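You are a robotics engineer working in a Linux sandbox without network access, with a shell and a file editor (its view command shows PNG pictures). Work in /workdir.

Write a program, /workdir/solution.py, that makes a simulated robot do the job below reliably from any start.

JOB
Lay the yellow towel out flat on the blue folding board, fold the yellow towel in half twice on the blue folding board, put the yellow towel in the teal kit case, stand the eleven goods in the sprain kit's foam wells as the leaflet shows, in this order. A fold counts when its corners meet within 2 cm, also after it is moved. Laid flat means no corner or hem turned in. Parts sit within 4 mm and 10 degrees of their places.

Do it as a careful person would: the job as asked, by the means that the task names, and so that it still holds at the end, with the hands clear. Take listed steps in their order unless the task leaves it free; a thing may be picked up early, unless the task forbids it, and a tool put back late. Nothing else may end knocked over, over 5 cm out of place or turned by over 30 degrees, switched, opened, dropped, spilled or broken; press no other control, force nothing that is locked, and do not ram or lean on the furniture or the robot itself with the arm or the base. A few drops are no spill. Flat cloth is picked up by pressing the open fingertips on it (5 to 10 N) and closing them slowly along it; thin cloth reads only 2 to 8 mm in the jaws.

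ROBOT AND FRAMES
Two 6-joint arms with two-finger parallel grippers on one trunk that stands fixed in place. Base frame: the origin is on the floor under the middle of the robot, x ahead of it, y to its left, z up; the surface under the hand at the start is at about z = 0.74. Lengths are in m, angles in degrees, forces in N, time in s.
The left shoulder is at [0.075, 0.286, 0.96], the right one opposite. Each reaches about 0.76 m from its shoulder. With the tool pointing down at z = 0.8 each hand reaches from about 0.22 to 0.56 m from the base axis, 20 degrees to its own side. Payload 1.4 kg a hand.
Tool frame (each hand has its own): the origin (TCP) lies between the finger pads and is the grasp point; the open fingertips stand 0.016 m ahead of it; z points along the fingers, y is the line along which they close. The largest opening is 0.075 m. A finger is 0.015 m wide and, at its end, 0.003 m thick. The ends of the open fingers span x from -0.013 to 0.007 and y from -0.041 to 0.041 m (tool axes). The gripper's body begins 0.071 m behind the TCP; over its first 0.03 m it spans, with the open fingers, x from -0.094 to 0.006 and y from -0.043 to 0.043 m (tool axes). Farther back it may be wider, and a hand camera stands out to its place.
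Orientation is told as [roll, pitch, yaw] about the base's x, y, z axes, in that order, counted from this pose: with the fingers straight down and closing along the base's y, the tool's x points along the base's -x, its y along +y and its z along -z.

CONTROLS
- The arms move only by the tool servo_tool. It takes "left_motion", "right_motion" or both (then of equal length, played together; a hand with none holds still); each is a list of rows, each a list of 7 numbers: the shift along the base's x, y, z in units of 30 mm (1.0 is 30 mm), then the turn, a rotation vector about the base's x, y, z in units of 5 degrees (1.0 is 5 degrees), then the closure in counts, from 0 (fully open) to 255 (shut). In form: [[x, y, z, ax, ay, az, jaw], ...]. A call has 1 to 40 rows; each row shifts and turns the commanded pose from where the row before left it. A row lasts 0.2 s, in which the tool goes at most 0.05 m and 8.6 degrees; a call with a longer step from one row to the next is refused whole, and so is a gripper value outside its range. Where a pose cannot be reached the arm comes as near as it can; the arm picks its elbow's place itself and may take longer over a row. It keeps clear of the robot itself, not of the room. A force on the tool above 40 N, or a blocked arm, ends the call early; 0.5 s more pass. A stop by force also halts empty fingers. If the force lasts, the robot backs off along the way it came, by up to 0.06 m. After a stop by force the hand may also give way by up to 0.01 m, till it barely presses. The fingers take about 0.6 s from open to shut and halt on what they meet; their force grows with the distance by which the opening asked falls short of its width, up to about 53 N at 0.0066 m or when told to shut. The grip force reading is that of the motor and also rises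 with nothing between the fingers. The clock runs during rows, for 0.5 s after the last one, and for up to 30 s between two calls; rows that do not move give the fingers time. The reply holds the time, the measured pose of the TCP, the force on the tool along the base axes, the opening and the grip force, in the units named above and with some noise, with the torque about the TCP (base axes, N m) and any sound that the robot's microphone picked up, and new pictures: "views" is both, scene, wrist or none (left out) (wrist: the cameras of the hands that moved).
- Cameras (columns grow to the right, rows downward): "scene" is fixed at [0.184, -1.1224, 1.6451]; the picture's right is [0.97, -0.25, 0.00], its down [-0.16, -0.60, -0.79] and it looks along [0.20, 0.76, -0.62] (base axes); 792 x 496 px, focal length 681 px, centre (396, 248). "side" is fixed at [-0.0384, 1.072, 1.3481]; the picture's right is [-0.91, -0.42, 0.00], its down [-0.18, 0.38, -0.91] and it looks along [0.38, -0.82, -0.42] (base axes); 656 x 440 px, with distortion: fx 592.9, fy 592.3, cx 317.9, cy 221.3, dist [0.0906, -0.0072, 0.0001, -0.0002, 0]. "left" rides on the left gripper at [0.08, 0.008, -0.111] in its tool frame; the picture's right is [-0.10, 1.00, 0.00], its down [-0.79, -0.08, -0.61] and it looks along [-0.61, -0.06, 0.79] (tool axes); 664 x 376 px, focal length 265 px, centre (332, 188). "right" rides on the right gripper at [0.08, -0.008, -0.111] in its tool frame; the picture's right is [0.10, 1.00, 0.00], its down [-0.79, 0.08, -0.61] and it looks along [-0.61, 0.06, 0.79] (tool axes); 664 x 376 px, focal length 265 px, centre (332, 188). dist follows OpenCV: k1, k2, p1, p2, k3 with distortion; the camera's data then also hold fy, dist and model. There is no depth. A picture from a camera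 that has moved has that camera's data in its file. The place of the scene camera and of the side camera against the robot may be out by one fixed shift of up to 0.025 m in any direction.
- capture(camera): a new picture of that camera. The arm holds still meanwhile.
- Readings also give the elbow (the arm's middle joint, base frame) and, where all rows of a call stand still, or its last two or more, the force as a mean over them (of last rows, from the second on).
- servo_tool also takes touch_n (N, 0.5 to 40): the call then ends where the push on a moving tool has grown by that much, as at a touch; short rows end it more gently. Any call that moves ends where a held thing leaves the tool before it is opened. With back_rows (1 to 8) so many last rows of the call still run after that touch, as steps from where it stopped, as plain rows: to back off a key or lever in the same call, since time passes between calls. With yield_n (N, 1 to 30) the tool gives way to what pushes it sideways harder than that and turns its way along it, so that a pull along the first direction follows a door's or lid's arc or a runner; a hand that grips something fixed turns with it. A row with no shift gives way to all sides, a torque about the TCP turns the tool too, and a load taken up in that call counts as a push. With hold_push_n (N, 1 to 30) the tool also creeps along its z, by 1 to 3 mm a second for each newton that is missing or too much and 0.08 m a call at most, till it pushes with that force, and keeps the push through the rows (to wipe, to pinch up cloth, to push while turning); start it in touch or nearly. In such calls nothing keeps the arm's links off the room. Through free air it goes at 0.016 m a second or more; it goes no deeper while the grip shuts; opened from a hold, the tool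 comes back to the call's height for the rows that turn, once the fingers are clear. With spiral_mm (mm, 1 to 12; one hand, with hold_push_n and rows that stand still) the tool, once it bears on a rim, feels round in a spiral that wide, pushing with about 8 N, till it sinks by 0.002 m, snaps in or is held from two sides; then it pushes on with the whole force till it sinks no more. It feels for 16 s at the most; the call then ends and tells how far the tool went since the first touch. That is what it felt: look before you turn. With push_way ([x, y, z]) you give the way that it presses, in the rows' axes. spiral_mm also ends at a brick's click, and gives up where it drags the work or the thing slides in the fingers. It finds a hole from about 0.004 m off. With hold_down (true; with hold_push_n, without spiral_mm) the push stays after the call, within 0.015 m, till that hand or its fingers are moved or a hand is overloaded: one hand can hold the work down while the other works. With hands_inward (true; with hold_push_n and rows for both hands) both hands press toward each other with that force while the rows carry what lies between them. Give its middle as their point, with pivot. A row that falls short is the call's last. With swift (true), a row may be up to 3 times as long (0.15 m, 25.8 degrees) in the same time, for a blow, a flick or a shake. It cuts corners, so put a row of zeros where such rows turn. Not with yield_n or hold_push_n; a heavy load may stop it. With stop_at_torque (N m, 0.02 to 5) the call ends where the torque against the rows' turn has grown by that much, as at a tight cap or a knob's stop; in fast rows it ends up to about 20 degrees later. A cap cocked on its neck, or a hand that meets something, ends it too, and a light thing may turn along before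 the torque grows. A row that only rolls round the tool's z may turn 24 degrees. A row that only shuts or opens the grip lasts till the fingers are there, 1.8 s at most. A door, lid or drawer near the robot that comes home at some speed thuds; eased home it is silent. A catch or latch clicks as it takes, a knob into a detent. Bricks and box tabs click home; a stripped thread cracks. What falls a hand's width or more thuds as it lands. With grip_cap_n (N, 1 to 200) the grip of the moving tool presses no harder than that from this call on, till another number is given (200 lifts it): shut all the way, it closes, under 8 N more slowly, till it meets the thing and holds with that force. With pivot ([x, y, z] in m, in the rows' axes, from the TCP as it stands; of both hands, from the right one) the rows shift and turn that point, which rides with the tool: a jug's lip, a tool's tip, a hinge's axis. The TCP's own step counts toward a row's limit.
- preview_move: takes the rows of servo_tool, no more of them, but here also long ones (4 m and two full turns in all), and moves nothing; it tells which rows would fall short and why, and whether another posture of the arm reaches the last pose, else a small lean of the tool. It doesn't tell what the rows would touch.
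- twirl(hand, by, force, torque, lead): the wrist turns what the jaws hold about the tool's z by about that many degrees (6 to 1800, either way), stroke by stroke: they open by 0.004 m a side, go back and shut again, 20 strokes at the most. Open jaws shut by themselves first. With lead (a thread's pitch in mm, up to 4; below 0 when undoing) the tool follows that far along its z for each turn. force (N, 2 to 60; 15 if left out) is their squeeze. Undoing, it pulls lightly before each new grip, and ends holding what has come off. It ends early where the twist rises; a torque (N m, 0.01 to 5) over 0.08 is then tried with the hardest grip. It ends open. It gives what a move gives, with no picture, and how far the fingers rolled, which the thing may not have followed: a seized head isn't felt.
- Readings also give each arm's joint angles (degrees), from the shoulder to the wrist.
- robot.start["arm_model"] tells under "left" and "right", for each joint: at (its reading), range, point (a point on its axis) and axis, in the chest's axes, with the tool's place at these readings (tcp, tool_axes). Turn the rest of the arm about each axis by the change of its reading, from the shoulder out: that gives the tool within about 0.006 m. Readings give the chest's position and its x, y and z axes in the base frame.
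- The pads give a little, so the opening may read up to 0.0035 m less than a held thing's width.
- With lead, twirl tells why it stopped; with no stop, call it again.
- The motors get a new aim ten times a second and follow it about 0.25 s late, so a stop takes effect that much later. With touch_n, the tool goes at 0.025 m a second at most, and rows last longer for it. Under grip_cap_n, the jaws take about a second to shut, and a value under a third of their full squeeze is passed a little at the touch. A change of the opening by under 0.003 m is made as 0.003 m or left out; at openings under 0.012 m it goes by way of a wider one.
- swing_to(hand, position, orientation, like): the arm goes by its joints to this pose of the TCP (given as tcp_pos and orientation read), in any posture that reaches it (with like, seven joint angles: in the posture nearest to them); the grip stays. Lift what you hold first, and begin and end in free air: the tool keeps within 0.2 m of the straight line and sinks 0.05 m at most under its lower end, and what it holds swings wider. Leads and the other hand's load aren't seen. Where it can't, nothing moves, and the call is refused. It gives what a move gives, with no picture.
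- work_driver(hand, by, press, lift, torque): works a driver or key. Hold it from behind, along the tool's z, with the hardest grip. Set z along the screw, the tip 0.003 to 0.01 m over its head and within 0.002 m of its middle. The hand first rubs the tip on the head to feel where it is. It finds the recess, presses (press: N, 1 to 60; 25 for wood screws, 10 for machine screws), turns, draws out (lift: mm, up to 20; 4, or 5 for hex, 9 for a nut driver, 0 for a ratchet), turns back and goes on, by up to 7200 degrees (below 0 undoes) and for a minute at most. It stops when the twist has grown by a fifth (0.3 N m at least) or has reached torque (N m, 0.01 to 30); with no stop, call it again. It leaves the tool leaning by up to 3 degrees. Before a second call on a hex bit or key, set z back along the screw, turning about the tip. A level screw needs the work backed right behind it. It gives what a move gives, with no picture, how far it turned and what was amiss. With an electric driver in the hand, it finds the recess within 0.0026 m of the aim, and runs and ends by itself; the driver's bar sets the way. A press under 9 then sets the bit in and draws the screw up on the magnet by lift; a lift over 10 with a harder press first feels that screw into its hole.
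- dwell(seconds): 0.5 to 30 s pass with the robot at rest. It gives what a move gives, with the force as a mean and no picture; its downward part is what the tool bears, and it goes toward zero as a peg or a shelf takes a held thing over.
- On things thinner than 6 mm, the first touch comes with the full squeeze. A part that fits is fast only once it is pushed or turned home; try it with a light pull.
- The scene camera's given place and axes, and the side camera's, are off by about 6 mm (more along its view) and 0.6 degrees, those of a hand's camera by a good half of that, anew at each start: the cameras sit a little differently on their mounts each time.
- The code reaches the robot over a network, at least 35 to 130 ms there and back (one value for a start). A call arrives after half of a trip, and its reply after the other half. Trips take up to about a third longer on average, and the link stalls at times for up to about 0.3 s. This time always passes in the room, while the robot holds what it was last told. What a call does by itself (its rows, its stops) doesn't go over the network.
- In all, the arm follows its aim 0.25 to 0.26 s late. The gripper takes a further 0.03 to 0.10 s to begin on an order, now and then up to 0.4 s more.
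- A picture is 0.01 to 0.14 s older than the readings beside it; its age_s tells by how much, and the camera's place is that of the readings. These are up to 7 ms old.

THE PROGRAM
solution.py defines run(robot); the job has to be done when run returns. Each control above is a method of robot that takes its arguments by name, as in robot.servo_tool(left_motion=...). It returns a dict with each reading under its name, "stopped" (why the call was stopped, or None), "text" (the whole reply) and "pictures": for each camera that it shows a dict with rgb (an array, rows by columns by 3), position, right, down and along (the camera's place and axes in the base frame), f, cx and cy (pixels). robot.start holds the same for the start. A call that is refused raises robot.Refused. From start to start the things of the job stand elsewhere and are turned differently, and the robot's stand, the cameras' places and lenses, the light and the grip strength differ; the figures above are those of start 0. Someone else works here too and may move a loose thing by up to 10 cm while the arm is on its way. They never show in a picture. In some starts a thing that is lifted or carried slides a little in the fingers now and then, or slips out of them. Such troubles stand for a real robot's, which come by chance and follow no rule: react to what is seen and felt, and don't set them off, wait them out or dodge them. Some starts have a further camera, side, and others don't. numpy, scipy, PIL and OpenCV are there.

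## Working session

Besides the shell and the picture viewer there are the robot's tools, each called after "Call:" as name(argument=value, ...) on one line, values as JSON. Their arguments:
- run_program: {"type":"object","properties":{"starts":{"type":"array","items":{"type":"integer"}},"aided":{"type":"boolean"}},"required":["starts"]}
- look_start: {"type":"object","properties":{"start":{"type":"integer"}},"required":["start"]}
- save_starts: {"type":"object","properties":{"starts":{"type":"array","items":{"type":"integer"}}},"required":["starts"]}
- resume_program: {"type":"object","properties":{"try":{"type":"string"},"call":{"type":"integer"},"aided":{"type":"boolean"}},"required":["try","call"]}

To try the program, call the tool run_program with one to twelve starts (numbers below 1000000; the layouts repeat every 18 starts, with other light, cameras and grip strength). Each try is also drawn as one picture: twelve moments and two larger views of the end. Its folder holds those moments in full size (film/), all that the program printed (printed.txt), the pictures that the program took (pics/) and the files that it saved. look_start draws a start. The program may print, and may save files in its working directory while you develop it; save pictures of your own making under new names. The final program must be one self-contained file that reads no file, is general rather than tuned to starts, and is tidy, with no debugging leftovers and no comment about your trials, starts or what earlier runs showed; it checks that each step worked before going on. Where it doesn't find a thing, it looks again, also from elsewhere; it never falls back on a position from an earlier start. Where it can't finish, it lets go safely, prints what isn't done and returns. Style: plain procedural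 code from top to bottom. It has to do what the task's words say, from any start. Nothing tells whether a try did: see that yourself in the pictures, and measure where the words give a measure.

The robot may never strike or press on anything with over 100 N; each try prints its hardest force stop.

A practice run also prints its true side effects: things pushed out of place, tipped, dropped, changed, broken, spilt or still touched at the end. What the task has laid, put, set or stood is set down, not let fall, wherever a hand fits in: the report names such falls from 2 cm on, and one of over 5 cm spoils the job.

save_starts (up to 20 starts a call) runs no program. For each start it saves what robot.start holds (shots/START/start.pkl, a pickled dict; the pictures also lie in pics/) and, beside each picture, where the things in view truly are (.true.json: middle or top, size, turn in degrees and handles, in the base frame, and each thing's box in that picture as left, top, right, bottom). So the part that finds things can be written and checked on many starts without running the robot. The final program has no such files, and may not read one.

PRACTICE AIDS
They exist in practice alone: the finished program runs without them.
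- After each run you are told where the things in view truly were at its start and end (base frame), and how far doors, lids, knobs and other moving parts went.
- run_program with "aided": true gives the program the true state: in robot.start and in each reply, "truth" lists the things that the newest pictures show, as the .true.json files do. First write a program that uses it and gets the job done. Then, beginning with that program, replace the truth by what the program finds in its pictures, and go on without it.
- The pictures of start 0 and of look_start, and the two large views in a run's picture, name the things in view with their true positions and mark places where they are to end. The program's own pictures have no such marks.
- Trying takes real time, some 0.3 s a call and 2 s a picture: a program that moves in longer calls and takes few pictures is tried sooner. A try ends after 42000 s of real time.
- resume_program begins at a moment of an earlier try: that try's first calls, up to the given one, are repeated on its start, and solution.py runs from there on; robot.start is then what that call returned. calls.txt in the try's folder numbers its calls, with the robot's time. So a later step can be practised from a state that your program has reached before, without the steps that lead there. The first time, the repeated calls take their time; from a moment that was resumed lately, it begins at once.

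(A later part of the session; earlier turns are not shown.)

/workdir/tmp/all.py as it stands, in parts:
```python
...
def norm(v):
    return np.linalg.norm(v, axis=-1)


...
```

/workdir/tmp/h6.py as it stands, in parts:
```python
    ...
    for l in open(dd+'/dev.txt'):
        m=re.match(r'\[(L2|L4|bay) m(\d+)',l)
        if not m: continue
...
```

```bash
cd /workdir; cat src/d_cloth_sight.py; cat src/h_run.py; cat towdev.py; cat exp27.py
```

```text
# -------------------------------------------------------------------------------------- seeing the towel

TOWEL_SIDES, MAP_STEP = np.array([0.278, 0.298]), 0.0015


def towel_shape(views, layers=1):
    """The towel's outline as points 2 mm apart, anticlockwise, and which of them were clearly seen."""
    grid = level_grid(S.x[BOARD] - [0, 0.1, 0], BOARD_HALF + [0.1, 0.2], MAP_STEP)
    towel, ground, sure = np.zeros((3,) + grid.shape[:2], bool)
    for view in views:
        free = np.zeros(grid.shape[:2], bool)
        for z in (BOARD_Z, BOARD_Z + min(0.007 * layers - 0.0035, 0.02)):
            uv = project(view, at_height(grid, z))
            seen, yellow = in_sight(view, uv), sample(view.yellow, uv) > 0.45
            towel |= seen & yellow
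            free |= seen & ~yellow & (sample(grow(view.blue | view.teal | view.pale, 2), uv) > 0.5)
        ground |= free
        sure |= free & (sight_error(view.pose[0], at_height(grid, BOARD_Z)) < 0.007)
    patches = ndimage.label(grow(grow(towel & ~ground, -2), 2))[0]
    sizes = np.bincount(patches.ravel(), minlength=2)[1:]
    if sizes.max() * MAP_STEP ** 2 < 0.02 * TOWEL_SIDES.prod():
        return None
    mask = ndimage.binary_fill_holes(towel & ~ground & grow(patches == sizes.argmax() + 1, 4))
    cells = max(cv2.findContours(mask.astype(np.uint8), cv2.RETR_EXTERNAL, cv2.CHAIN_APPROX_NONE)[0], key=len)[:, 0]
    line = ndimage.gaussian_filter1d(grid[cells[:, 1], cells[:, 0]], 1, axis=0, mode="wrap")
    run = np.r_[0, np.cumsum(norm(np.diff(line, axis=0)))]
    even = np.arange(0, run[-1], 0.002)
    clear = grow(sure, 3)[cells[:, 1], cells[:, 0]]
    return SimpleNamespace(outline=np.c_[np.interp(even, run, line[:, 0]), np.interp(even, run, line[:, 1])],
                           clear=np.interp(even, run, clear) > 0.5,
                           spread=mask.sum() * MAP_STEP ** 2 / TOWEL_SIDES.prod(), views=views)


def cross(a, b):
    return a[..., 0] * b[..., 1] - a[..., 1] * b[..., 0]


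def corner_at(shape, index):
    """The outline at an index as a corner: its point, its two hems, and whether it is a clean right angle."""
    tip, middles, hems, waves = shape.outline[index], [], [], []
    for side in (1, -1):
        points = np.take(shape.outline, index + side * np.arange(4, 21), 0, mode="wrap")
        middles.append(points.mean(0))
        hems.append(unit(points[9:].mean(0) - points[:8].mean(0)))
        waves.append(np.abs(cross(points - middles[-1], hems[-1])).max())
    meeting = middles[0] + hems[0] * cross(middles[1] - middles[0], hems[1]) / max(cross(*hems), 1e-3)
    sharp = norm(meeting - tip) < 0.008 and cross(*hems) > np.cos(20 * DEG)
    clean = sharp and max(waves) < 0.003 and np.take(shape.clear, index + np.arange(-12, 13), mode="wrap").all()
    return SimpleNamespace(point=meeting if sharp else tip, hems=hems, index=index, clean=clean)


def corners_of(shape):
    """Every clearly seen place where the outline bends sharply outward."""
    ahead, behind = (np.roll(shape.outline, count, 0) - shape.outline for count in (-10, 10))
    bend = np.pi - (heading_of(behind) - heading_of(ahead)) % (2 * np.pi)
    peaks = (bend == ndimage.maximum_filter1d(bend, 21, mode="wrap")) & (bend > 35 * DEG) & shape.clear
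    return [corner_at(shape, index) for index in np.flatnonzero(peaks)]


def outermost(shape, scores):
    """The corner of the outline that scores highest, clean ones being preferred."""
    best = np.where(shape.clear, scores, scores - 1).argmax()
    rivals = [c for c in corners_of(shape) if scores[c.index] > scores[best] - (0.025 if c.clean else 0.008)]
    return max(rivals, key=lambda c: scores[c.index] + 0.02 * c.clean, default=corner_at(shape, best))


def bulge(shape, a, b):
    """How far the outline strays from the straight line on its way from one corner to the next."""
    points = np.roll(shape.outline, -a.index, 0)[:(b.index - a.index) % len(shape.outline) + 1]
    return np.abs(cross(points - a.point, unit(b.point - a.point))).max()


def four_corners(shape):
    """The outline's near right, far right, far left and near left corners."""
    yaw = wrap(cv2.minAreaRect(shape.outline.astype(np.float32))[2] * DEG, np.pi / 2)
    return [outermost(shape, shape.outline @ direction(yaw + turn * DEG)) for turn in (-135, -45, 45, 135)]


def sides_of(corners):
    points = np.array([corner.point for corner in corners])
    return norm(np.roll(points, -1, 0) - points)


def lies_flat(shape):
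    corners = four_corners(shape)
    missing = min((np.tile(order, 2) - sides_of(corners) for order in (TOWEL_SIDES, TOWEL_SIDES[::-1])), key=norm)
    return (all(corner.clean for corner in corners) and missing.max() < 0.018 and shape.spread > 0.93
            and max(bulge(shape, corners[i - 1], corners[i]) for i in range(4)) < 0.012)


def long_way(shape):
    """The heading from the middle of the towel's right side to that of its left side."""
    corners = four_corners(shape)
    return heading_of(corners[2].point + corners[3].point - corners[0].point - corners[1].point)


def squared(shape, point, axis):
    """The corner near a point where the outermost hems of several layers would meet, given the heading of one."""
    frame = np.r_[point, axis]
    local = to_frame(frame, shape.outline[norm(shape.outline - point) < 0.025])
    return SimpleNamespace(point=from_frame(frame, local.max(0)), axis=axis)


def outer_corner(shape, index):
    """One of the four corners of a folded towel, taken round all its layers."""
    return squared(shape, four_corners(shape)[index].point, long_way(shape) + (index + 1) * np.pi / 2)


def folded_as(shape, size, slack):
    """Whether the outline is a full rectangle that is about this deep and this long."""
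    extent = np.ptp(to_frame(np.array([0, 0, long_way(shape) - np.pi / 2]), shape.outline), axis=0)
    return ((extent - size < slack).all() and (extent - size > -0.02).all()
            and shape.spread * TOWEL_SIDES.prod() > 0.8 * extent.prod())


def top_of(layers):
    return BOARD_Z + 0.006 * layers - 0.003


def rumpled(shape, layers):
    """Whether sharp shadows show well within a folded towel's outline."""
    frame = np.r_[shape.outline.mean(0), long_way(shape)]
    grid = from_frame(frame, level_grid((0, 0), np.ptp(to_frame(frame, shape.outline), axis=0) / 2 - 0.035, 0.002))
    for view in shape.views:
        uv = project(view, at_height(grid, top_of(layers)))
        light = cv2.GaussianBlur(np.log(sample(view.shade[..., :2].sum(2), uv)), (0, 0), 0.8)
        if ((np.hypot(*np.gradient(light)) > 0.05) & grow(in_sight(view, uv), -3)).sum() > 80:
            return True
    return False


def top_corner(view, corner, layers):
    """Where the top layer's hems meet, in the frame of a folded towel's outer corner; None if they do not show."""
    grid = level_grid((-0.035, -0.035), 0.05, 0.001)
    uv = project(view, at_height(from_frame(np.r_[corner.point, corner.axis], grid), top_of(layers)))
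    light = sample(view.shade[..., :2].sum(2), uv) * (sample(view.yellow, uv) > 0.5)
    light /= np.median(light[light > 0]) if light.any() else 1
    along, hems = np.arange(2, 35), np.zeros((2,) + light.shape, np.float32)
    for side in (0, 1):
        fall = np.clip(np.roll(light, 1, side) - np.roll(light, -1, side), -0.12, 0.12) * grow(in_sight(view, uv), -2)
        for slope in np.linspace(-0.3, 0.3, 9):
            line = np.zeros((71, 71), np.float32)
            line[35 + np.round(slope * along).astype(int), 35 - along] = 1 / len(along)
            hems[side] = np.maximum(hems[side], ndimage.correlate(fall, line.T if side else line, mode="constant"))
    meetings = grid[(hems.min(0) > 0.066) & (hems.sum(0) == ndimage.maximum_filter(hems.sum(0), 5))]
    return meetings[meetings.sum(1).argmin()] if len(meetings) else None


def survey_towel(hand, points, layers=1, wanted=None):
    """Look at some points, then from elsewhere until the wanted part of the towel's outline is clear."""
    views, tried = [], []
    for _ in range(6):
        views.append(look_at(hand, at_height(points, BOARD_Z), BOARD_Z + 0.13, tried))
        shape = towel_shape(views, layers)
        if shape is None:
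            points = patch(S.x[BOARD][:2] + [0, (0, -0.3, 0.15)[len(views) % 3]], 0.18)
            continue
        unclear = ~shape.clear & (wanted(shape.outline) if wanted else True)
        if unclear.sum() < 5:
            break
        points = np.vstack([shape.outline[unclear][::4] + 0.015 * direction(a * np.pi / 2) for a in range(4)])
    if shape is None:
        raise Stuck("the towel is not to be seen")
    return shape


def corner_in(view, corner, layers=1, within=0.03):
    """A corner as a picture shows it, or None where it shows none near its place."""
    shape = towel_shape([view], layers)
    found = [c for c in corners_of(shape) if norm(c.point - corner.point) < within] if shape else []
    seen = min(found, key=lambda c: norm(c.point - corner.point), default=None)
    return squared(shape, seen.point, corner.axis) if seen and layers > 1 else seen


def corner_gap(shape, index, layers, lowest=None):
    """How far apart a close look shows the layers at a corner, given where the lowest was before it was covered."""
    corner, tried = outer_corner(shape, index), []
    for _ in range(3):
        view = look_at("left", at_height(patch(corner.point, 0.04), top_of(layers)), BOARD_Z + 0.085, tried)
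        corner = corner_in(view, corner, layers) or corner
        top = top_corner(view, corner, layers)
        if top is not None:
            return max(norm(top), 0 if lowest is None else norm(lowest - corner.point))
    return np.inf


# ----------------------------------------------------------------------------------------------- the job

def clear_hands():
    """Set down whatever is still held, and take both hands out of the way."""
    if S.held:
        with suppress(Missed):
            set_down()
    else:
        give_up_grips()
    if S.goods:
        cross_over(rest_pose("right"), OPEN)
    for hand in HANDS:
        park(hand)


def run(robot):
    set_up(robot)
    undone = ["folding the towel and putting it in the case", "standing the goods in their wells"]
    try:
        begin_calibration(robot.start["pictures"])
        for step in (pack_towel, stand_goods):
            step()
            undone.pop(0)
    except (Stuck, robot.Refused) as trouble:
        print(f"Not done: {' and '.join(undone)} ({trouble}).")
    clear_hands()
# dev wrappers for the towel: log every survey / pinch / miss with the truth. Logging never raises.
import re,contextlib
LIMIT=[115*60]
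@contextlib.contextmanager
def safe():
    try: yield
    except Exception: P('DEVERR',traceback.format_exc()[-300:].replace('\n',' '))
def slim(v): return dict(camera=v.camera,rgb=v.rgb.astype(np.uint8),pose=v.pose,f=v.f,centre=v.centre,hidden=v.hidden>0,located=getattr(v,'located',0),gain=(cv2.GaussianBlur(v.rgb,(0,0),.7)[100,300]+2)/v.shade[100,300])
def xygap():
    C=corners_true();D=norm((C[:,None]-C)[...,:2])*1000;return np.sort(D[np.triu_indices(4,1)]).round().astype(int)
def CT(): return ((corners_true()-[0,0,.746])*1000).round().astype(int).tolist()
def wrapper(name):
    def deco(f):
        old=globals()[name];globals()[name]=lambda *a,**k:f(old,*a,**k)
    return deco
DEV=SimpleNamespace(stage=-1,n=0,flip=None,mid=[])
@wrapper('survey_towel')
def _(old,hand,points,layers=1,wanted=None):
    if wanted is None and layers==1 and time.time()-S.robot.t0>LIMIT[0]: raise Stuck('dev time')
    shape=old(hand,points,layers,wanted)
    with safe():
        T=true_towel();NOTE[0]+=1;tag=('tail' if hand=='right' else 'apex') if wanted else 'bay' if layers==4 and shape.outline[:,1].mean()<S.x[BOARD][1]-.2 else 'L%d'%layers
        r=cv2.minAreaRect(shape.outline.astype(np.float32))
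        P('\n[%s m%d c%d t%d r%d sp%.2f/%s v%s]'%(tag,NOTE[0],S.robot.n,S.reply['clock'],(time.time()-S.robot.t0)/60,shape.spread,T['lies_open'],''.join(str(int(v.located)) for v in shape.views)),*((xygap()[[1,5]],CT(),np.round(r[1],3)) if layers>1 else ()))
        cv2.imwrite('m%02d.png'%NOTE[0],map_image(shape,[c.point for c in corners_of(shape) if c.clean],T,'%d.%d %s %s'%(start_no(),NOTE[0],tag,T['lies_open']))[...,::-1])
        if wanted is None:
            extra=[]
            if False:
                for i in (2,1)[:1+(layers==2)]:
                    c=four_corners(shape)[i].point
                    with safe(): extra.append(slim(look_at('left',at_height(patch(c,.04),BOARD_Z+.015),BOARD_Z+.085,[])))
            pickle.dump(dict(views=[slim(v) for v in shape.views],extra=extra,T=T,x=S.x,layers=layers,size=getattr(S,'size',None)),open('s%02d.pkl'%NOTE[0],'wb'));snapshot('snap%03d.pkl'%S.robot.n) if layers>1 or shape.spread>.94 else 0
    return shape
@wrapper('press_and_close')
def _(old,grips):
    old(grips)
    with safe(): P('close',*['%s %.1f t%d s%d,%d z%d'%(h[0],opening(h)*1000,np.arccos(-g.pose[1][2,2])/DEG,*to_frame(np.r_[g.spot,heading_of(g.inward)],g.tip)*1000,(g.tip[2]-BOARD_Z)*1000) for h,g in grips.items()])
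@wrapper('pinch')
def _(old,grips):
    with safe(): P('before',CT())
    old(grips)
    with safe(): S.robot.capture(camera='scene');P('after',CT());P('held',*['%s %.1f d%s'%(h[0],opening(h)*1000,np.sort((norm(corners_true()-tip_of(h))*1000).round().astype(int))[:2]) for h in grips])
@wrapper('give_up_grips')
def _(old):
    DEV.flip=None
    with safe():
        if sys.exc_info()[1]: P('MISSED',sys.exc_info()[1],(S.reply['stopped'] or '')[:70],re.findall(r'out of reach[^\n]*',S.reply['text'])[:1],[opening(h) for h in HANDS])
    old()
@wrapper('flip')
def _(old,grips,goals,layers,offset):
    with safe(): P('flip',layers,[(h[0],(g.corner*1000).round(),((g.spot-g.corner)*1000).round(),(goals[h].point*1000).round()) for h,g in grips.items()])
    DEV.flip=goals;DEV.mid=[];old(grips,goals,layers,offset)
@wrapper('let_go')
def _(old,hands,sweep=(0,0)):
    if DEV.flip:
        with safe(): S.robot.capture(camera='scene')
        with safe(): P('end',[(h[0],(tip_of(h)*1000).round(),(DEV.flip[h].point*1000).round()) for h in hands if h in DEV.flip],CT())
        P('mid',DEV.mid);DEV.flip=None
    old(hands,sweep)
@wrapper('corner_in')
def _(old,view,corner,layers=1,within=.03):
    r=old(view,corner,layers,within)
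    with safe():
        if DEV.flip: DEV.mid.append((view.camera[0],r and (r.point*1000).round().tolist(),CT()))
    return r
@wrapper('top_corner')
def _(old,view,corner,layers):
    r=old(view,corner,layers)
    with safe():
        DEV.n+=1;pickle.dump(dict(view=slim(view),T=true_towel(),x=S.x,point=corner.point,axis=corner.axis,layers=layers,top=r),open('h%02d.pkl'%DEV.n,'wb'))
        C=corners_true();C=C[np.argsort(norm(C[:,:2]-corner.point))[:layers]];C=to_frame(np.r_[corner.point,corner.axis],C[np.argsort(C[:,2])])
        P('top h%d'%DEV.n,None if r is None else (r*1000).round(),'true %d'%(norm(C[:,None]-C).max()*1000),(C*1000).round().astype(int).tolist())
    return r
@wrapper('corner_gap')
def _(old,shape,index,layers,lowest=None):
    r=old(shape,index,layers,lowest);P('gap %.1f'%(r*1000));return r
@wrapper('has_reached')
def _(old,stage,shape):
    r=old(stage,shape)
    with safe():
        if stage>0: P('stage',stage,bool(r))
    if stage==3 and r and DEV.__dict__.get('force',0)>0: DEV.force-=1;P('FORCED');return False
    return r
@wrapper('look')
def _(old,camera):
    DEV.view=old(camera);return DEV.view
# run 027: forced redo from the bay, pick widths, carry heights
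DEV.force=1;DEV.carry=None;DEV.carries=0
@wrapper('pick_up')
def _(old,shape):
    with safe():
        if S.lies=='folded':
            DEV.picks=DEV.__dict__.get('picks',0)+1
            w=(.025,.031,.037)[(start_no()+DEV.picks)%3];PICKS['folded']=((.3,.3),.04,w,0);P('FOLDEDPICK',w)
    return old(shape)
@wrapper('put_in_case')
def _(old,shape):
    DEV.carries+=1;DEV.carry=(start_no()+DEV.carries)%2
    try: return old(shape)
    finally: DEV.carry=None
@wrapper('lead')
def _(old,ways,stride=.03):
    if DEV.carry is None: return old(ways,stride)
    for stop in ways['left']:
        z=stop[0][2]-BOARD_Z;tip=at_height(stop[0],BOARD_Z+z+DEV.carry*(.03 if z>.042 else .015 if z>.03 else 0))
        r=old({'left':[(tip,stop[1])]},stride)
        with safe(): S.robot.capture(camera='scene');P('carry',DEV.carry,(tip_of('left')*1000).round().astype(int).tolist(),'%.1f'%(opening('left')*1000),CT())
    return r
@wrapper('stand_goods')
def _(old):
    if start_no()%18==13: old()
@wrapper('pack_towel')
def _(old):
    if start_no()%18!=13: old()
```

```bash
cd /workdir; cat tmp/q1.py; echo ------; cat tmp/flow2.py; echo ------; ls runs/027_start36 | head -80; cat runs/027_start36/dev.txt | uniq | cut -c1-260 | head -120
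```

```text
import sys,re,glob,numpy as np
run=sys.argv[1]
f=lambda v:'(%s)'%','.join('%d'%x for x in np.round(v))
for d in sorted(glob.glob(f'/workdir/runs/{run}_start*'),key=lambda s:int(s.split('start')[-1])):
    L=[l.strip() for l in open(d+'/dev.txt')];s=d.split('start')[-1]
    get=lambda l:np.array(eval(re.search(r'\[\[.*\]\]',l)[0]))
    i4=[i for i,l in enumerate(L) if l.startswith('[L4') and '[[' in l]
    if not i4: continue
    i4=i4[-1];i2=[i for i,l in enumerate(L[:i4]) if l.startswith('[L2')][-1];ib=[i for i,l in enumerate(L) if l.startswith('[bay')]
    A,B=get(L[i2]),get(L[i4])
    o=np.argsort(A[:,1]);r=o[:2][np.argsort(A[o[:2],2])];l=o[2:][np.argsort(A[o[2:],2])]
    order=[l[0],l[1],r[1],r[0]]
    out=f'{s:>3} F1 left{f(A[l[1]]-A[l[0]])} right{f(A[r[1]]-A[r[0]])} | F2 '+' '.join(f(B[k]-np.r_[B[l[0],:2],0]) for k in order[1:])
    if ib: C=get(L[ib[-1]]);out+=' | bay '+' '.join(f(C[k]-np.r_[C[l[0],:2],0]) for k in order[1:])
    print(out)
------
import sys,re,glob
run=sys.argv[1]
for d in sorted(glob.glob(f'/workdir/runs/{run}_start*'),key=lambda s:int(s.split('start')[-1])):
    out=[]
    for l in open(d+'/dev.txt'):
        m=re.match(r'\[(\w+) m(\d+) c\d+ t(\d+) r(\d+) sp([\d.]+)/(\S+) v\d+\] ?(\[[^\]]*\])?',l)
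        if m: out.append({'L1':'m%s:%s'%(m[2],m[5]),'tail':'t','apex':'a'}.get(m[1],'%s.%s@%s[%s]'%(m[1],m[2],m[4],(m[7] or '[]')[1:-1].split()[m[1]!='L2'] if m[7] else '')))
        elif l.startswith('MISSED'): out.append('!'+'_'.join(l.split()[2:5]))
        elif l.startswith('gap'): out.append('g'+l.split()[1][:-2])
        elif l.startswith('stage') and 'False' in l: out.append('X'+l.split()[1])
        elif l.startswith('FORCED'): out.append('FORCED')
        elif l.startswith('FOLDEDPICK'): out.append('\n     P'+l.split()[1][3:])
        elif l.startswith('DEVERR'): out.append('ERR')
        elif l.startswith('held') and out and 'P' in out[-1]: out.append('w'+l.split()[2])
    print(d.split('start')[-1],' '.join(out))
------
calls.txt
dev.txt
film
film.png
h01.pkl
h02.pkl
h03.pkl
h04.pkl
h05.pkl
h06.pkl
h07.pkl
h08.pkl
h09.pkl
h10.pkl
h11.pkl
log.pkl
m01.png
m02.png
m03.png
m04.png
m05.png
m06.png
m07.png
m08.png
m09.png
m10.png
m11.png
m12.png
m13.png
m14.png
m15.png
m16.png
m17.png
m18.png
m19.png
m20.png
m21.png
m22.png
m23.png
m24.png
m25.png
m26.png
m27.png
m28.png
m29.png
m30.png
pics
printed.txt
s01.pkl
s04.pkl
s05.pkl
s06.pkl
s07.pkl
s10.pkl
s11.pkl
s12.pkl
s13.pkl
s14.pkl
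s16.pkl
s19.pkl
s21.pkl
s24.pkl
s25.pkl
s26.pkl
s27.pkl
s28.pkl
snap068.pkl
snap087.pkl
snap110.pkl
snap156.pkl
snap175.pkl
snap197.pkl
snap221.pkl
snap248.pkl
snap397.pkl
snap419.pkl
snap443.pkl
snap470.pkl
solution.py

[L1 m1 c5 t8 r0 sp0.35/0.35 v11]
before [[491, 249, 3], [431, 143, 2], [468, 25, 3], [570, 229, 4]]
close l 7.8 t10 s-18,0 z4
after [[490, 249, 3], [430, 143, 3], [468, 24, 3], [562, 252, 7]]
held l 7.4 d[60 82]

[tail m2 c18 t43 r5 sp0.55/0.54 v11]
before [[337, 363, 3], [300, 126, 3], [459, 186, 3], [324, 340, 3]]
close r 5.1 t15 s1,2 z7
after [[338, 364, 3], [313, 136, 15], [462, 189, 3], [325, 341, 3]]
held r 5.1 d[ 24 148]

[apex m3 c30 t75 r10 sp0.48/0.6 v1]
before [[366, 264, 3], [288, 56, 20], [516, 152, 3], [338, 304, 3]]
close l 3.9 t13 s-8,0 z2
after [[367, 263, 3], [287, 56, 20], [502, 171, 23], [341, 303, 3]]
held l 3.9 d[ 15 158]

[L1 m4 c48 t119 r15 sp0.82/0.83 v11]
before [[345, -3, 4], [588, 36, 28], [594, 260, 3], [301, 268, 14]]
close r 3.5 t9 s0,0 z4 l 6.2 t5 s-2,0 z1
after [[367, 9, 42], [593, 42, 19], [594, 260, 3], [327, 264, 57]]
held r 3.5 d[ 10 229] l 2.3 d[ 20 246]

[L1 m5 c68 t171 r20 sp0.98/1.0 v111]
snapshot 68
before [[580, 38, 8], [291, 12, 3], [267, 290, 12], [562, 310, 4]]
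close r 3.1 t9 s-2,1 z3 l 2.3 t7 s3,0 z1
after [[577, 36, 8], [314, 18, 36], [292, 285, 52], [555, 311, 4]]
held r 3.1 d[ 12 257] l 2.3 d[ 22 252]
flip 1 [('r', array([289.,  12.]), array([29., 14.]), array([582.,  35.])), ('l', array([264., 288.]), array([ 27., -17.]), array([560., 309.]))]
end [('r', array([539.,  54., 764.]), array([579.,  34.])), ('l', array([531., 295., 761.]), array([556., 310.]))] [[576, 36, 8], [538, 43, 20], [529, 312, 27], [551, 311, 5]]
mid [('r', [579.0, 35.0], [[577, 36, 8], [426, 32, 112], [410, 297, 123], [555, 311, 5]]), ('l', [554.0, 310.0], [[577, 36, 8], [426, 32, 112], [410, 297, 123], [555, 311, 5]])]

[L2 m6 c87 t209 r24 sp0.47/0.51 v1] [  9 280] [[576, 35, 7], [573, 43, 18], [557, 314, 9], [555, 311, 3]] [0.147 0.281]
snapshot 87
top h1 [-2.  1.] true 3 [[-2, 1], [0, 4]]
gap 2.2
top h2 [-6.  1.] true 8 [[0, 1], [-9, -1]]
gap 6.1
stage 1 True
before [[576, 35, 7], [573, 43, 18], [557, 314, 9], [555, 311, 3]]
close l 7.8 t28 s-14,-6 z4
after [[569, 66, 8], [572, 69, 23], [560, 305, 9], [558, 302, 3]]
held l 7.4 d[43 45]
flip 2 [('l', array([578.,  35.]), array([-53.,  48.]), array([558., 310.]))]
end [('l', array([517., 241., 775.]), array([561., 302.]))] [[557, 230, 26], [565, 237, 28], [561, 305, 9], [559, 303, 3]]
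mid [('l', [561.0, 302.0], [[558, 160, 78], [564, 166, 91], [560, 305, 9], [558, 302, 3]]), ('l', [560.0, 302.0], [[557, 229, 27], [563, 235, 36], [560, 305, 9], [558, 303, 3]])]

[L4 m7 c110 t248 r29 sp0.24/0.27 v11] [ 7 20] [[558, 288, 27], [554, 308, 18], [561, 305, 9], [559, 303, 3]] [0.15  0.142]
snapshot 110
top h3 [ -7. -18.] true 20 [[3, 0], [5, 1], [-2, 5], [0, -15]]
gap 19.3
stage 2 False
stage 1 False
FOLDEDPICK 0.031
before [[558, 288, 27], [554, 308, 18], [561, 305, 9], [559, 303, 3]]
close l 3.5 t12 s-14,0 z10
after [[548, 277, 62], [556, 310, 18], [563, 307, 9], [560, 304, 3]]
held l 3.5 d[63 93]

[tail m8 c125 t284 r34 sp0.40/0.46 v11]
before [[324, 439, 30], [333, 162, 3], [354, 83, 6], [421, 253, 2]]
close r 4.3 t9 s-4,0 z2
after [[325, 441, 31], [329, 161, 5], [362, 97, 37], [421, 253, 2]]
held r 4.3 d[12 68]

[apex m9 c138 t323 r40 sp0.45/0.53 v1]
before [[284, 400, 11], [504, 204, 3], [311, 52, 26], [454, 240, 15]]
close l 5.9 t9 s-5,-1 z1
after [[301, 409, 8], [476, 224, 22], [309, 52, 25], [456, 235, 15]]
held l 5.5 d[18 23]

[L1 m10 c156 t370 r45 sp0.97/0.99 v111]
snapshot 156
before [[293, 349, 3], [583, 308, 3], [550, 43, 15], [258, 73, 1]]
close r 5.5 t9 s-5,1 z3 l 5.9 t5 s-1,0 z1
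after [[322, 343, 36], [583, 309, 3], [548, 40, 10], [285, 74, 29]]
held r 5.5 d[ 12 259] l 2.7 d[ 22 250]

[L1 m11 c175 t418 r50 sp1.00/1.0 v111]
snapshot 175
before [[584, 316, 6], [292, 317, 3], [292, 38, 3], [586, 42, 10]]
close r 3.9 t9 s-2,1 z2 l 2.3 t5 s0,0 z1
after [[584, 316, 3], [318, 302, 51], [316, 40, 38], [581, 38, 10]]
held r 3.9 d[ 15 252] l 2.3 d[ 17 256]
flip 1 [('r', array([290.,  41.]), array([33., 10.]), array([588.,  38.])), ('l', array([290., 315.]), array([ 29., -15.]), array([584., 315.]))]
end [('r', array([538.,  58., 758.]), array([585.,  38.])), ('l', array([555., 304., 765.]), array([582., 312.]))] [[587, 314, 3], [554, 312, 32], [536, 42, 19], [580, 38, 10]]
mid [('r', [583.0, 37.0], [[584, 316, 3], [437, 309, 124], [431, 44, 114], [581, 38, 10]]), ('l', [581.0, 312.0], [[584, 316, 3], [438, 309, 125], [431, 44, 114], [581, 38, 10]])]

[L2 m12 c197 t459 r54 sp0.48/0.51 v11] [  5 276] [[586, 314, 3], [584, 309, 15], [572, 43, 14], [573, 38, 9]] [0.281 0.148]
snapshot 197
top h4 [ 1. -3.] true 5 [[3, 5], [2, 0]]
gap 3.2
top h5 [-4. -2.] true 5 [[-2, -3], [-7, -4]]
gap 4.5
stage 1 True
before [[586, 314, 3], [584, 309, 15], [572, 43, 14], [573, 38, 9]]
close l 8.6 t25 s-15,-4 z3
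after [[588, 303, 3], [586, 298, 15], [558, 53, 23], [563, 54, 8]]
held l 8.2 d[46 49]
flip 2 [('l', array([576.,  37.]), array([-49.,  52.]), array([584., 308.]))]
end [('l', array([535., 243., 772.]), array([587., 299.]))] [[588, 301, 3], [587, 296, 15], [581, 228, 30], [577, 219, 27]]
mid [('l', [587.0, 299.0], [[588, 303, 3], [586, 298, 15], [575, 160, 81], [570, 157, 64]]), ('l', [588.0, 299.0], [[588, 303, 3], [586, 298, 15], [581, 225, 40], [576, 218, 29]])]

[L4 m13 c221 t500 r58 sp0.25/0.27 v11] [ 5 18] [[589, 301, 3], [588, 296, 9], [588, 306, 14], [591, 288, 20]] [0.143 0.15 ]
snapshot 221
top h6 [ -1. -18.] true 18 [[0, -2], [-1, -7], [-1, 3], [2, -15]]
gap 18.0
stage 2 True
before [[589, 301, 3], [588, 296, 9], [588, 306, 14], [591, 288, 20]]
close l 10.5 t16 s-10,-3 z8
after [[585, 305, 3], [583, 301, 9], [582, 310, 14], [586, 293, 20]]
held l 10.1 d[108 113]
carry 1 [377, 28, 817] 9.7 [[452, 87, 3], [450, 82, 8], [450, 92, 13], [454, 78, 19]]
carry 1 [375, -46, 834] 9.7 [[447, 7, 3], [445, -3, 8], [445, 7, 9], [448, -3, 20]]
carry 1 [379, -109, 829] 9.7 [[459, -53, 1], [454, -66, 6], [458, -60, 10], [460, -70, 18]]
carry 1 [382, -159, 801] 9.7 [[463, -76, 1], [458, -91, 7], [462, -86, 12], [465, -99, 17]]
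carry 1 [381, -178, 773] 9.7 [[466, -85, 1], [460, -100, 8], [465, -97, 13], [467, -112, 18]]
```

```bash
cd /workdir; cat > tmp/q7.py <<'EOF'
import sys,re,glob,numpy as np
runs=sys.argv[1:]
f=lambda v:'(%s)'%','.join('%3d'%x for x in np.round(v))
def get(l): return np.array(eval(re.search(r'\[\[.*\]\]',l)[0]))
rows=[]
for run in runs:
  for d in sorted(glob.glob(f'/workdir/runs/{run}_start*'),key=lambda s:int(s.split('start')[-1])):
    try: L=[l.strip() for l in open(d+'/dev.txt')]
    except: continue
    s=d.split('start')[-1]
    surveys=[(i,re.match(r'\[(\w+) m(\d+)',l)) for i,l in enumerate(L) if re.match(r'\[\w+ m\d+',l)]
    for k,(i,m) in enumerate(surveys):
        if m[1]!='L2' or '[[' not in L[i]: continue
        A=get(L[i]);o=np.argsort(A[:,1]);r=o[:2][np.argsort(A[o[:2],2])];l=o[2:][np.argsort(A[o[2:],2])]
        order=[l[0],l[1],r[1],r[0]]
        out=f'{run} {s:>3}.{m[2]:<2} F1 L{f((A[l[1]]-A[l[0]])[:2])} R{f((A[r[1]]-A[r[0]])[:2])}'
        row=dict(run=run,s=s,m=m[2],FL=(A[l[1]]-A[l[0]])[:2],FR=(A[r[1]]-A[r[0]])[:2],A=A[order])
        if k+1<len(surveys) and surveys[k+1][1][1]=='L4':
            B=get(L[surveys[k+1][0]]);row['B']=B[order]
            g=np.linalg.norm((B[:,None]-B)[...,:2],axis=-1).max()
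            out+=' | F2 '+' '.join(f(B[j,:2]-B[l[0],:2]) for j in order[1:])+' g%2d'%g+' 2-3'+f(B[r[1],:2]-B[r[0],:2])
            if k+2<len(surveys) and surveys[k+2][1][1]=='bay':
                C=get(L[surveys[k+2][0]]);row['C']=C[order];g=np.linalg.norm((C[:,None]-C)[...,:2],axis=-1).max()
                v=[x.split()[1] for x in L[surveys[k+1][0]:surveys[k+2][0]] if x.startswith('carry')][:1]
                row['v']=v
                out+=' | bay%s '%''.join(v)+' '.join(f(C[j,:2]-C[l[0],:2]) for j in order[1:])+' g%2d'%g
        print(out);rows.append(row)
import pickle;pickle.dump(rows,open('/workdir/tmp/q7.pkl','wb'))
EOF
python3 tmp/q7.py 026 027; python3 tmp/flow2.py 027
```

```text
026  12.14 F1 L(  3,  3) R(  8,  4) | F2 (  2,  3) ( -2,  8) ( -6, -5) g13 2-3(  4, 13) | bay (  4,  2) ( -1,  7) ( -4, -7) g14
026  14.8  F1 L(  0,  7) R( 19, 18) | F2 (  0, 10) (  1, 14) (-16,  6) g18 2-3( 17,  8) | bay ( -5, -9) ( -5,-10) (-21,-15) g25
026  15.8  F1 L( -2, 12) R( 16, 16)
026  15.15 F1 L(  6,  4) R( 11,  6) | F2 ( 10,  4) ( 12, 22) ( -5, 10) g25 2-3( 17, 12) | bay ( 12,  3) ( 15, 20) (  5,  6) g25
026  16.8  F1 L(  6,  4) R( 23,  9) | F2 ( 10,  5) ( 15, 28) ( -7, 21) g31 2-3( 22,  7) | bay (  9,  2) ( 13, 23) ( -2, 10) g26
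026  17.8  F1 L( 12,  5) R( 17,  8) | F2 ( 13,  5) ( -2, 29) (-21,  9) g34 2-3( 19, 20) | bay ( 16, -1) (  5, 24) (-13, 10) g31
026  19.6  F1 L(  3,  3) R( 17,  6) | F2 (  5,  4) (  8, 18) ( -8,  7) g19 2-3( 16, 11) | bay (  5,  2) (  6, 19) ( -2,  5) g19
026  23.7  F1 L( -8, 10) R(  7, 16)
026  23.18 F1 L( -4,  8) R( -9,-16) | F2 ( -1,  8) ( -5,  4) (  0,  9) g 9 2-3( -5, -5) | bay ( -1,  3) (  3, -8) (  2,  2) g11
026  24.5  F1 L( -2, 10) R(  8, 15)
026  24.11 F1 L(  7,  8) R( 17,  9) | F2 (  8,  7) ( -4, 13) (-13, -2) g22 2-3(  9, 15) | bay ( 11,  0) (  0,  7) ( -4, -8) g17
026  27.8  F1 L(  4,  6) R( 13, 13) | F2 (  6,  6) ( -6, 15) (-12, -1) g19 2-3(  6, 16) | bay ( 10, -1) ( -1,  6) ( -4, -9) g16
026  28.15 F1 L( -2, 10) R( 12, 10) | F2 (  0,  9) (  0, 21) (-12, 12) g21 2-3( 12,  9) | bay ( -5, -5) ( -2, 10) ( -7, -1) g15
026  29.5  F1 L(  0,  5) R( 14, 11) | F2 (  2,  7) (  3,  7) ( -7, -4) g14 2-3( 10, 11) | bay (  5, -4) (  7, -4) (  2,-13) g13
026  31.5  F1 L( -1,  6) R( 13, 13) | F2 (  0,  7) (  0,  5) (-13,  6) g14 2-3( 13, -1) | bay (  0, -4) ( -1, -3) (-12, -4) g12
027  36.6  F1 L(  2,  3) R( -3,  8) | F2 (  2,  2) ( -5,  5) ( -1,-15) g20 2-3( -4, 20)
027  36.12 F1 L( -2, -5) R( -1,  5) | F2 ( -1, -5) ( -1,  5) (  2,-13) g18 2-3( -3, 18) | bay1 ( -6,-15) ( -1,-12) (  2,-26) g26
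027  36.26 F1 L( -4,  1) R(  1,  2) | F2 ( -4,  2) (-14,  5) (-11, -9) g14 2-3( -3, 14) | bay0 ( -5,  3) (-14,  8) (-10, -4) g16
027  37.5  F1 L( -5,  2) R( -3, 12) | F2 ( -4,  2) (-10,  3) ( -6,-11) g14 2-3( -4, 14) | bay0 ( -1, -3) ( -8,  3) ( -2,-10) g14
027  37.14 F1 L(  8, -1) R(  7,  6) | F2 (  9,  0) (  2,  9) ( -6, -6) g17 2-3(  8, 15) | bay1 (  9,  1) (  2,  6) (  4,-11) g17
027  38.6  F1 L( 12,  1) R( 12,  5) | F2 ( 15,  0) (  9,  9) ( -2, -7) g19 2-3( 11, 16)
027  38.11 F1 L( -2,  4) R( -4,  9) | F2 ( -1,  5) ( -1, 19) (  3,  4) g19 2-3( -4, 15) | bay1 (  1,  2) (  6, 12) ( 11, -6) g18
027  38.17 F1 L(  1,  2) R(  9,  9) | F2 (  3,  3) ( -2, 14) ( -8,  0) g15 2-3(  6, 14) | bay0 (  6, -1) ( -2,  8) (  2, -9) g17
027  39.5  F1 L( -1,  3) R( -3, 10) | F2 (  3,  5) (  4,  6) (  5, -9) g15 2-3( -1, 15) | bay0 (  2, -1) (  1,  0) (  6,-12) g13
027  39.14 F1 L(  0,  9) R(  8, 11) | F2 (  3,  9) (  7,  9) ( -3,-10) g21 2-3( 10, 19) | bay1 (  2,  5) (  7,  5) (  5,-15) g20
027  39.23 F1 L( -4,  6) R(  3, 11) | F2 ( -3,  5) ( -3, 16) ( -4,  3) g16 2-3(  1, 13) | bay0 ( -1,  5) ( -2, 18) ( -2,  8) g18
027  40.12 F1 L(  2,  7) R( 11, 10) | F2 (  3,  6) (  0, 14) (-11,  4) g14 2-3( 11, 10) | bay1 (  0, -2) ( -2,  0) ( -2,-13) g13
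027  40.21 F1 L(  2,  3) R(-20,-20) | F2 (  2,  4) (-15,  2) (  2,  4) g17 2-3(-17, -2) | bay0 (  2,-11) (-10,-10) (  4,-13) g14
027  41.6  F1 L( -2,  8) R( -1,  5) | F2 ( -3,  7) ( -5, 12) ( -1, -6) g18 2-3( -4, 18) | bay0 (  3, -5) (  3, -1) ( 11,-17) g20
027  41.20 F1 L( -4,  4) R(  0, 11) | F2 ( -3,  5) ( -2,  6) ( -6,-15) g21 2-3(  4, 21)
027  41.28 F1 L(  2,  2) R( -2, 10) | F2 (  3,  2) ( -3, 11) ( -5, -2) g13 2-3(  2, 13) | bay1 (  3,  2) ( -4,  6) (  0, -8) g14
027  42.18 F1 L(  2,  3) R( 15, 12) | F2 (  3,  5) ( -4,  9) (-11, -6) g17 2-3(  7, 15) | bay1 (  2,  1) ( -1,  4) (-12, -9) g17
027  43.6  F1 L( -3,  4) R(  1,  9)
027  43.7  F1 L( -3,  4) R(  1,  9) | F2 ( -2,  5) (-17, 10) (-17, -6) g19 2-3(  0, 16)
027  43.21 F1 L( -2,  9) R(  1,  9) | F2 ( -1,  6) ( -2, 11) ( -7,-13) g24 2-3(  5, 24)
027  44.14 F1 L(-11,  4) R(  4,  7) | F2 (-11,  3) ( -6,  9) (-18,-65) g74 2-3( 12, 74)
027  44.20 F1 L(  0,  0) R(  2, -2) | F2 (  0,  1) ( -3,  7) ( -8, -9) g16 2-3(  5, 16) | bay1 (  0, -4) ( -3,  0) ( -8,-14) g16
027  45.15 F1 L( -2,  0) R( -6,  5) | F2 ( -3,  0) ( -8, 14) ( -4, -4) g18 2-3( -4, 18) | bay0 (  1, -5) ( -4,  4) (  7,-15) g21
027  45.30 F1 L( -3,  7) R(  2, 10) | F2 ( -1,  7) (-12, 10) (-11, -5) g15 2-3( -1, 15) | bay1 (  2,  3) ( -5,  5) ( -1,-10) g15
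027  46.8  F1 L( -2,  3) R(  0,  6) | F2 ( -1,  3) ( -6, 12) ( -2, -4) g16 2-3( -4, 16) | bay1 (  0, -5) ( -4,  0) (  1,-17) g17
027  46.15 F1 L( -1,  6) R( 14, 10) | F2 ( -1,  6) (-19, 17) (-29,  6) g29 2-3( 10, 11)
36 m1:0.35 t a m4:0.82 m5:0.98 L2.6@24[9] g2 g6 L4.7@29[20] g19 X2 X1 
     P31 w3.5 t a m10:0.97 m11:1.00 L2.12@54[5] g3 g4 L4.13@58[18] g18 bay.14@62[26] g29 X3 X2 
     P37 w7.4 t !hangs_too_short) m16:0.42 t a m19:0.58 t !hangs_too_short) m21:0.38 t a m24:0.73 m25:0.99 L2.26@115[4] g1 g1 L4.27@119[15] g13 bay.28@124[16] g8 FORCED X2 
     P25 w3.5 t a
37 m1:0.36 t a m4:0.98 L2.5@23[12] g2 g6 L4.6@28[15] g15 bay.7@35[14] g13 FORCED X2 
     P37 w3.9 t a m10:0.59 t a m13:0.98 L2.14@71[9] g1 g3 L4.15@76[17] g18 bay.16@83[17] g15
38 m1:0.34 t a m4:0.97 m5:1.00 L2.6@27[13] g2 g2 L4.7@32[19] g18 X2 X1 
     P25 w3.5 t a m10:0.97 L2.11@51[10] g1 g4 L4.12@56[19] g15 bay.13@62[19] g17 FORCED X2 
     P31 w3.5 t a m16:0.98 L2.17@82[13] g1 g8 L4.18@87[15] g15 bay.19@93[17] g16
39 m1:0.42 t a m4:0.98 L2.5@19[10] g6 g9 L4.6@23[15] g14 bay.7@30[13] g13 FORCED X2 
     P31 w5.0 t a m10:0.97 m11:0.95 m12:1.00 m13:1.00 L2.14@60[14] g1 g11 L4.15@64[21] g15 bay.16@69[20] g19 X3 X2 
     P37 w3.9 t a m19:0.48 t a m22:0.97 L2.23@104[11] g1 g7 L4.24@108[16] g17 bay.25@115[18] g10
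40 m1:0.44 t a !is_out_of m4:0.46 t a m7:0.45 t a m10:0.93 m11:0.99 L2.12@56[15] g2 g7 L4.13@60[15] g15 bay.14@66[13] g14 FORCED X2 
     P37 w6.4 t !hangs_too_short) m16:0.45 t a m19:0.96 m20:0.98 L2.21@101[28] g3 g9 L4.22@106[17] g15 bay.23@111[14] g15
41 m1:0.30 t a m4:0.84 m5:0.98 L2.6@25[8] g1 g1 L4.7@30[18] g17 bay.8@37[20] g16 FORCED X2 
     P25 !closed_on_nothing) m9:0.26 t a m12:0.74 m13:0.74 m14:0.74 m15:0.74 m16:0.74 t a m19:0.98 L2.20@81[11] g1 g6 L4.21@86[21] g22 X2 X1 
     P31 w3.5 t a m24:0.97 m25:0.96 m26:0.99 m27:0.99 L2.28@118[10] g1 g5 L4.29@123[13] g12 bay.30@128[15] g12
42 m1:0.37 t a m4:0.63 m5:0.61 t a m8:0.51 t a m11:0.52 t a m14:0.70 m15:0.87 m16:0.97 m17:0.99 L2.18@84[19] g0 g2 L4.19@89[18] g16 bay.20@95[17] g13 FORCED X2 
     P31 w2.3 t a m23:0.75 !is_out_of m24:0.77
43 m1:0.39 t a !slipped)_MISSED_the m4:0.84 m5:0.99 L2.6@33[9] g7 g10 !is_out_of L2.7@34[9] X2 g1 g9 L4.8@40[20] g19 X2 X1 
     P37 w3.7 t a m11:0.54 t a m14:0.48 t a m17:0.78 m18:0.76 m19:0.97 m20:0.99 L2.21@105[9] g1 g8 L4.22@110[25] g23 X2 X1 
     P25 w2.2 t a
44 m1:0.34 t a m4:0.87 m5:0.88 m6:0.86 m7:0.89 m8:0.88 t a m11:0.90 m12:0.99 m13:1.00 L2.14@68[12] g2 g2 L4.15@72[75] X2 X1 
     P25 w3.0 t a m18:0.81 m19:0.99 L2.20@97[3] g2 g3 L4.21@102[17] g17 bay.22@108[16] g14 FORCED X2 
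     P31 w3.2 t a
45 m1:0.33 t !hangs_too_short) m3:0.48 t a !is_out_of m6:0.43 t a m9:0.55 !closed_on_nothing) m10:0.55 t a m13:0.93 m14:0.99 L2.15@59[8] g1 g4 L4.16@63[18] g17 bay.17@69[22] g16 FORCED X2 
     P31 w2.3 t a m20:0.79 m21:0.69 !is_not_where m22:0.69 !is_not_where m23:0.69 !is_not_where m24:0.69 t !hangs_too_short) m26:0.47 t a m29:0.97 L2.30@115[10] g1 g5 L4.31@120[16] g15 bay.32@125[16] g15
46 m1:0.37 t a m4:0.98 m5:0.88 m6:0.85 m7:1.00 L2.8@34[6] g1 g8 L4.9@39[16] g15 bay.10@45[18] g17 X3 X2 
     P37 w3.6 t a m13:0.75 m14:0.97 L2.15@72[17] g1 g5 L4.16@77[30] g22 X2 X1 
     P25 w2.6 t !is_not_where m18:0.59 t a m21:0.35 t a m24:0.49 t a
49 
```

```bash
cd /workdir; for s in 36 37 38 39 40 41 42 43 44 45 46; do echo "== $s"; grep -E '^(top|\[L2|\[L4|\[bay|gap)' runs/027_start$s/dev.txt | sed -E 's/^\[(L2|L4|bay) (m[0-9]+).*/\1 \2/' | tr '\n' ' ' | sed -E 's/(L2|L4|bay) m/\n\1 m/g' | grep -E '^(L4|bay)'; done
```

```text
== 36
L4 m7 top h3 [ -7. -18.] true 20 [[3, 0], [5, 1], [-2, 5], [0, -15]] gap 19.3 
L4 m13 top h6 [ -1. -18.] true 18 [[0, -2], [-1, -7], [-1, 3], [2, -15]] gap 18.0 
bay m14 top h7 [  3. -29.] true 26 [[5, -2], [-3, -16], [2, -13], [4, -28]] gap 29.2 
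L4 m27 top h10 [ -1. -13.] true 14 [[9, -3], [5, -1], [-5, 2], [-2, -12]] gap 13.0 
bay m28 top h11 [-1. -8.] true 16 [[9, -1], [4, 2], [-5, 7], [-1, -5]] gap 8.1 
== 37
L4 m6 top h3 [  0. -15.] true 14 [[7, -5], [3, -3], [-3, -1], [-1, -15]] gap 15.0 
bay m7 top h4 [ -1. -13.] true 14 [[1, -4], [0, -7], [-7, 0], [-1, -13]] gap 13.0 
L4 m15 top h7 [ -9. -16.] true 16 [[-4, -8], [5, -7], [-4, 1], [-9, -15]] gap 18.4 
bay m16 top h8 [ -5. -15.] true 17 [[-8, -5], [1, -5], [-6, 1], [-5, -16]] gap 15.8 
== 38
L4 m7 top h3 [-11. -15.] true 19 [[7, -7], [-8, -8], [1, 1], [-10, -15]] gap 18.6 
L4 m12 top h6 [  0. -15.] true 19 [[-3, -19], [-4, -14], [-3, 0], [0, -15]] gap 15.4 
bay m13 top h7 [  0. -17.] true 18 [[-12, -13], [-12, -11], [-9, 0], [-1, -17]] gap 17.0 
L4 m18 top h10 [ -5. -15.] true 15 [[4, -13], [6, -9], [-1, 1], [-4, -14]] gap 15.8 
bay m19 top h11 [ -3. -16.] true 17 [[-5, -8], [1, -9], [-7, 0], [-3, -17]] gap 16.3 
== 39
L4 m6 top h3 [  1. -14.] true 15 [[-8, -6], [-4, -1], [-3, 0], [-3, -16]] gap 14.0 
bay m7 top h4 [  1. -13.] true 13 [[-3, 1], [-1, -1], [-2, 0], [1, -12]] gap 13.0 
L4 m15 top h7 [ -4. -15.] true 21 [[-4, -10], [-1, 0], [3, 0], [-7, -20]] gap 15.5 
bay m16 top h8 [ -3. -19.] true 20 [[-8, -5], [-6, 0], [-1, 0], [-3, -20]] gap 19.2 
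L4 m24 top h11 [  0. -11.] true 16 [[4, -17], [1, -12], [1, -1], [0, -14]] gap 17.3 
bay m25 top h12 [ -1. -10.] true 18 [[2, -20], [1, -14], [1, -1], [0, -11]] gap 10.0 
== 40
L4 m13 top h3 [-13.  -9.] true 14 [[-2, -14], [1, -8], [-2, 0], [-13, -10]] gap 15.8 
bay m14 top h4 [ -3. -14.] true 13 [[0, -2], [0, -4], [-3, -14], [-2, -1]] gap 14.3 
L4 m22 top h7 [-15.  -1.] true 17 [[-1, -4], [1, 0], [1, 0], [-16, -1]] gap 15.0 
bay m23 top h8 [-13.  -9.] true 14 [[-5, 1], [-2, -9], [0, -11], [-14, -10]] gap 15.8 
== 41
L4 m7 top h3 [  0. -17.] true 18 [[1, -13], [-2, -6], [-4, -1], [0, -19]] gap 17.0 
bay m8 top h4 [  4. -16.] true 20 [[-9, 1], [-6, -4], [-6, 0], [2, -17]] gap 16.5 
L4 m21 top h7 [ -1. -22.] true 21 [[5, -7], [2, -1], [3, 0], [-2, -21]] gap 22.0 
L4 m29 top h10 [ -7. -10.] true 13 [[0, -4], [3, -2], [-4, 6], [-5, -7]] gap 12.2 
bay m30 top h11 [ -2. -12.] true 14 [[-3, -5], [0, -3], [-7, 1], [-3, -13]] gap 12.2 
== 42
L4 m19 top h3 [ -9. -14.] true 17 [[1, -9], [5, -4], [-1, 1], [-11, -12]] gap 16.6 
bay m20 top h4 [ -9. -10.] true 17 [[2, -2], [4, -1], [2, 2], [-10, -11]] gap 13.5 
== 43
L4 m8 top h5 [-14. -14.] true 19 [[3, -12], [-14, -1], [1, -7], [-15, -17]] gap 19.8 
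L4 m22 top h8 [  0. -23.] true 24 [[1, -13], [0, -7], [-1, -2], [-5, -26]] gap 23.0 
== 44
L4 m15 
L4 m21 top h5 [ -7. -16.] true 16 [[3, -7], [3, -6], [0, 0], [-5, -16]] gap 17.5 
bay m22 top h6 [ -6. -13.] true 16 [[3, -1], [2, -5], [0, -1], [-6, -15]] gap 14.3 
== 45
L4 m16 top h3 [  0. -17.] true 18 [[3, -13], [0, -13], [-5, 1], [-1, -17]] gap 17.0 
bay m17 top h4 [  0. -16.] true 21 [[-7, -3], [-6, -8], [-11, 1], [0, -18]] gap 16.0 
L4 m31 top h7 [ -4. -15.] true 15 [[6, -11], [6, -4], [-4, 2], [-6, -13]] gap 15.5 
bay m32 top h8 [ -1. -15.] true 15 [[0, -5], [2, -3], [-5, 0], [-2, -15]] gap 15.0 
== 46
L4 m9 top h3 [  0. -15.] true 16 [[0, -12], [-1, -9], [-6, -1], [-1, -16]] gap 15.0 
bay m10 top h4 [  0. -17.] true 17 [[-2, -2], [-2, -7], [-6, -2], [0, -19]] gap 17.0 
L4 m16 top h7 [-20. -11.] true 29 [[5, -22], [5, -16], [-11, -3], [-23, -13]] gap 22.8 
```

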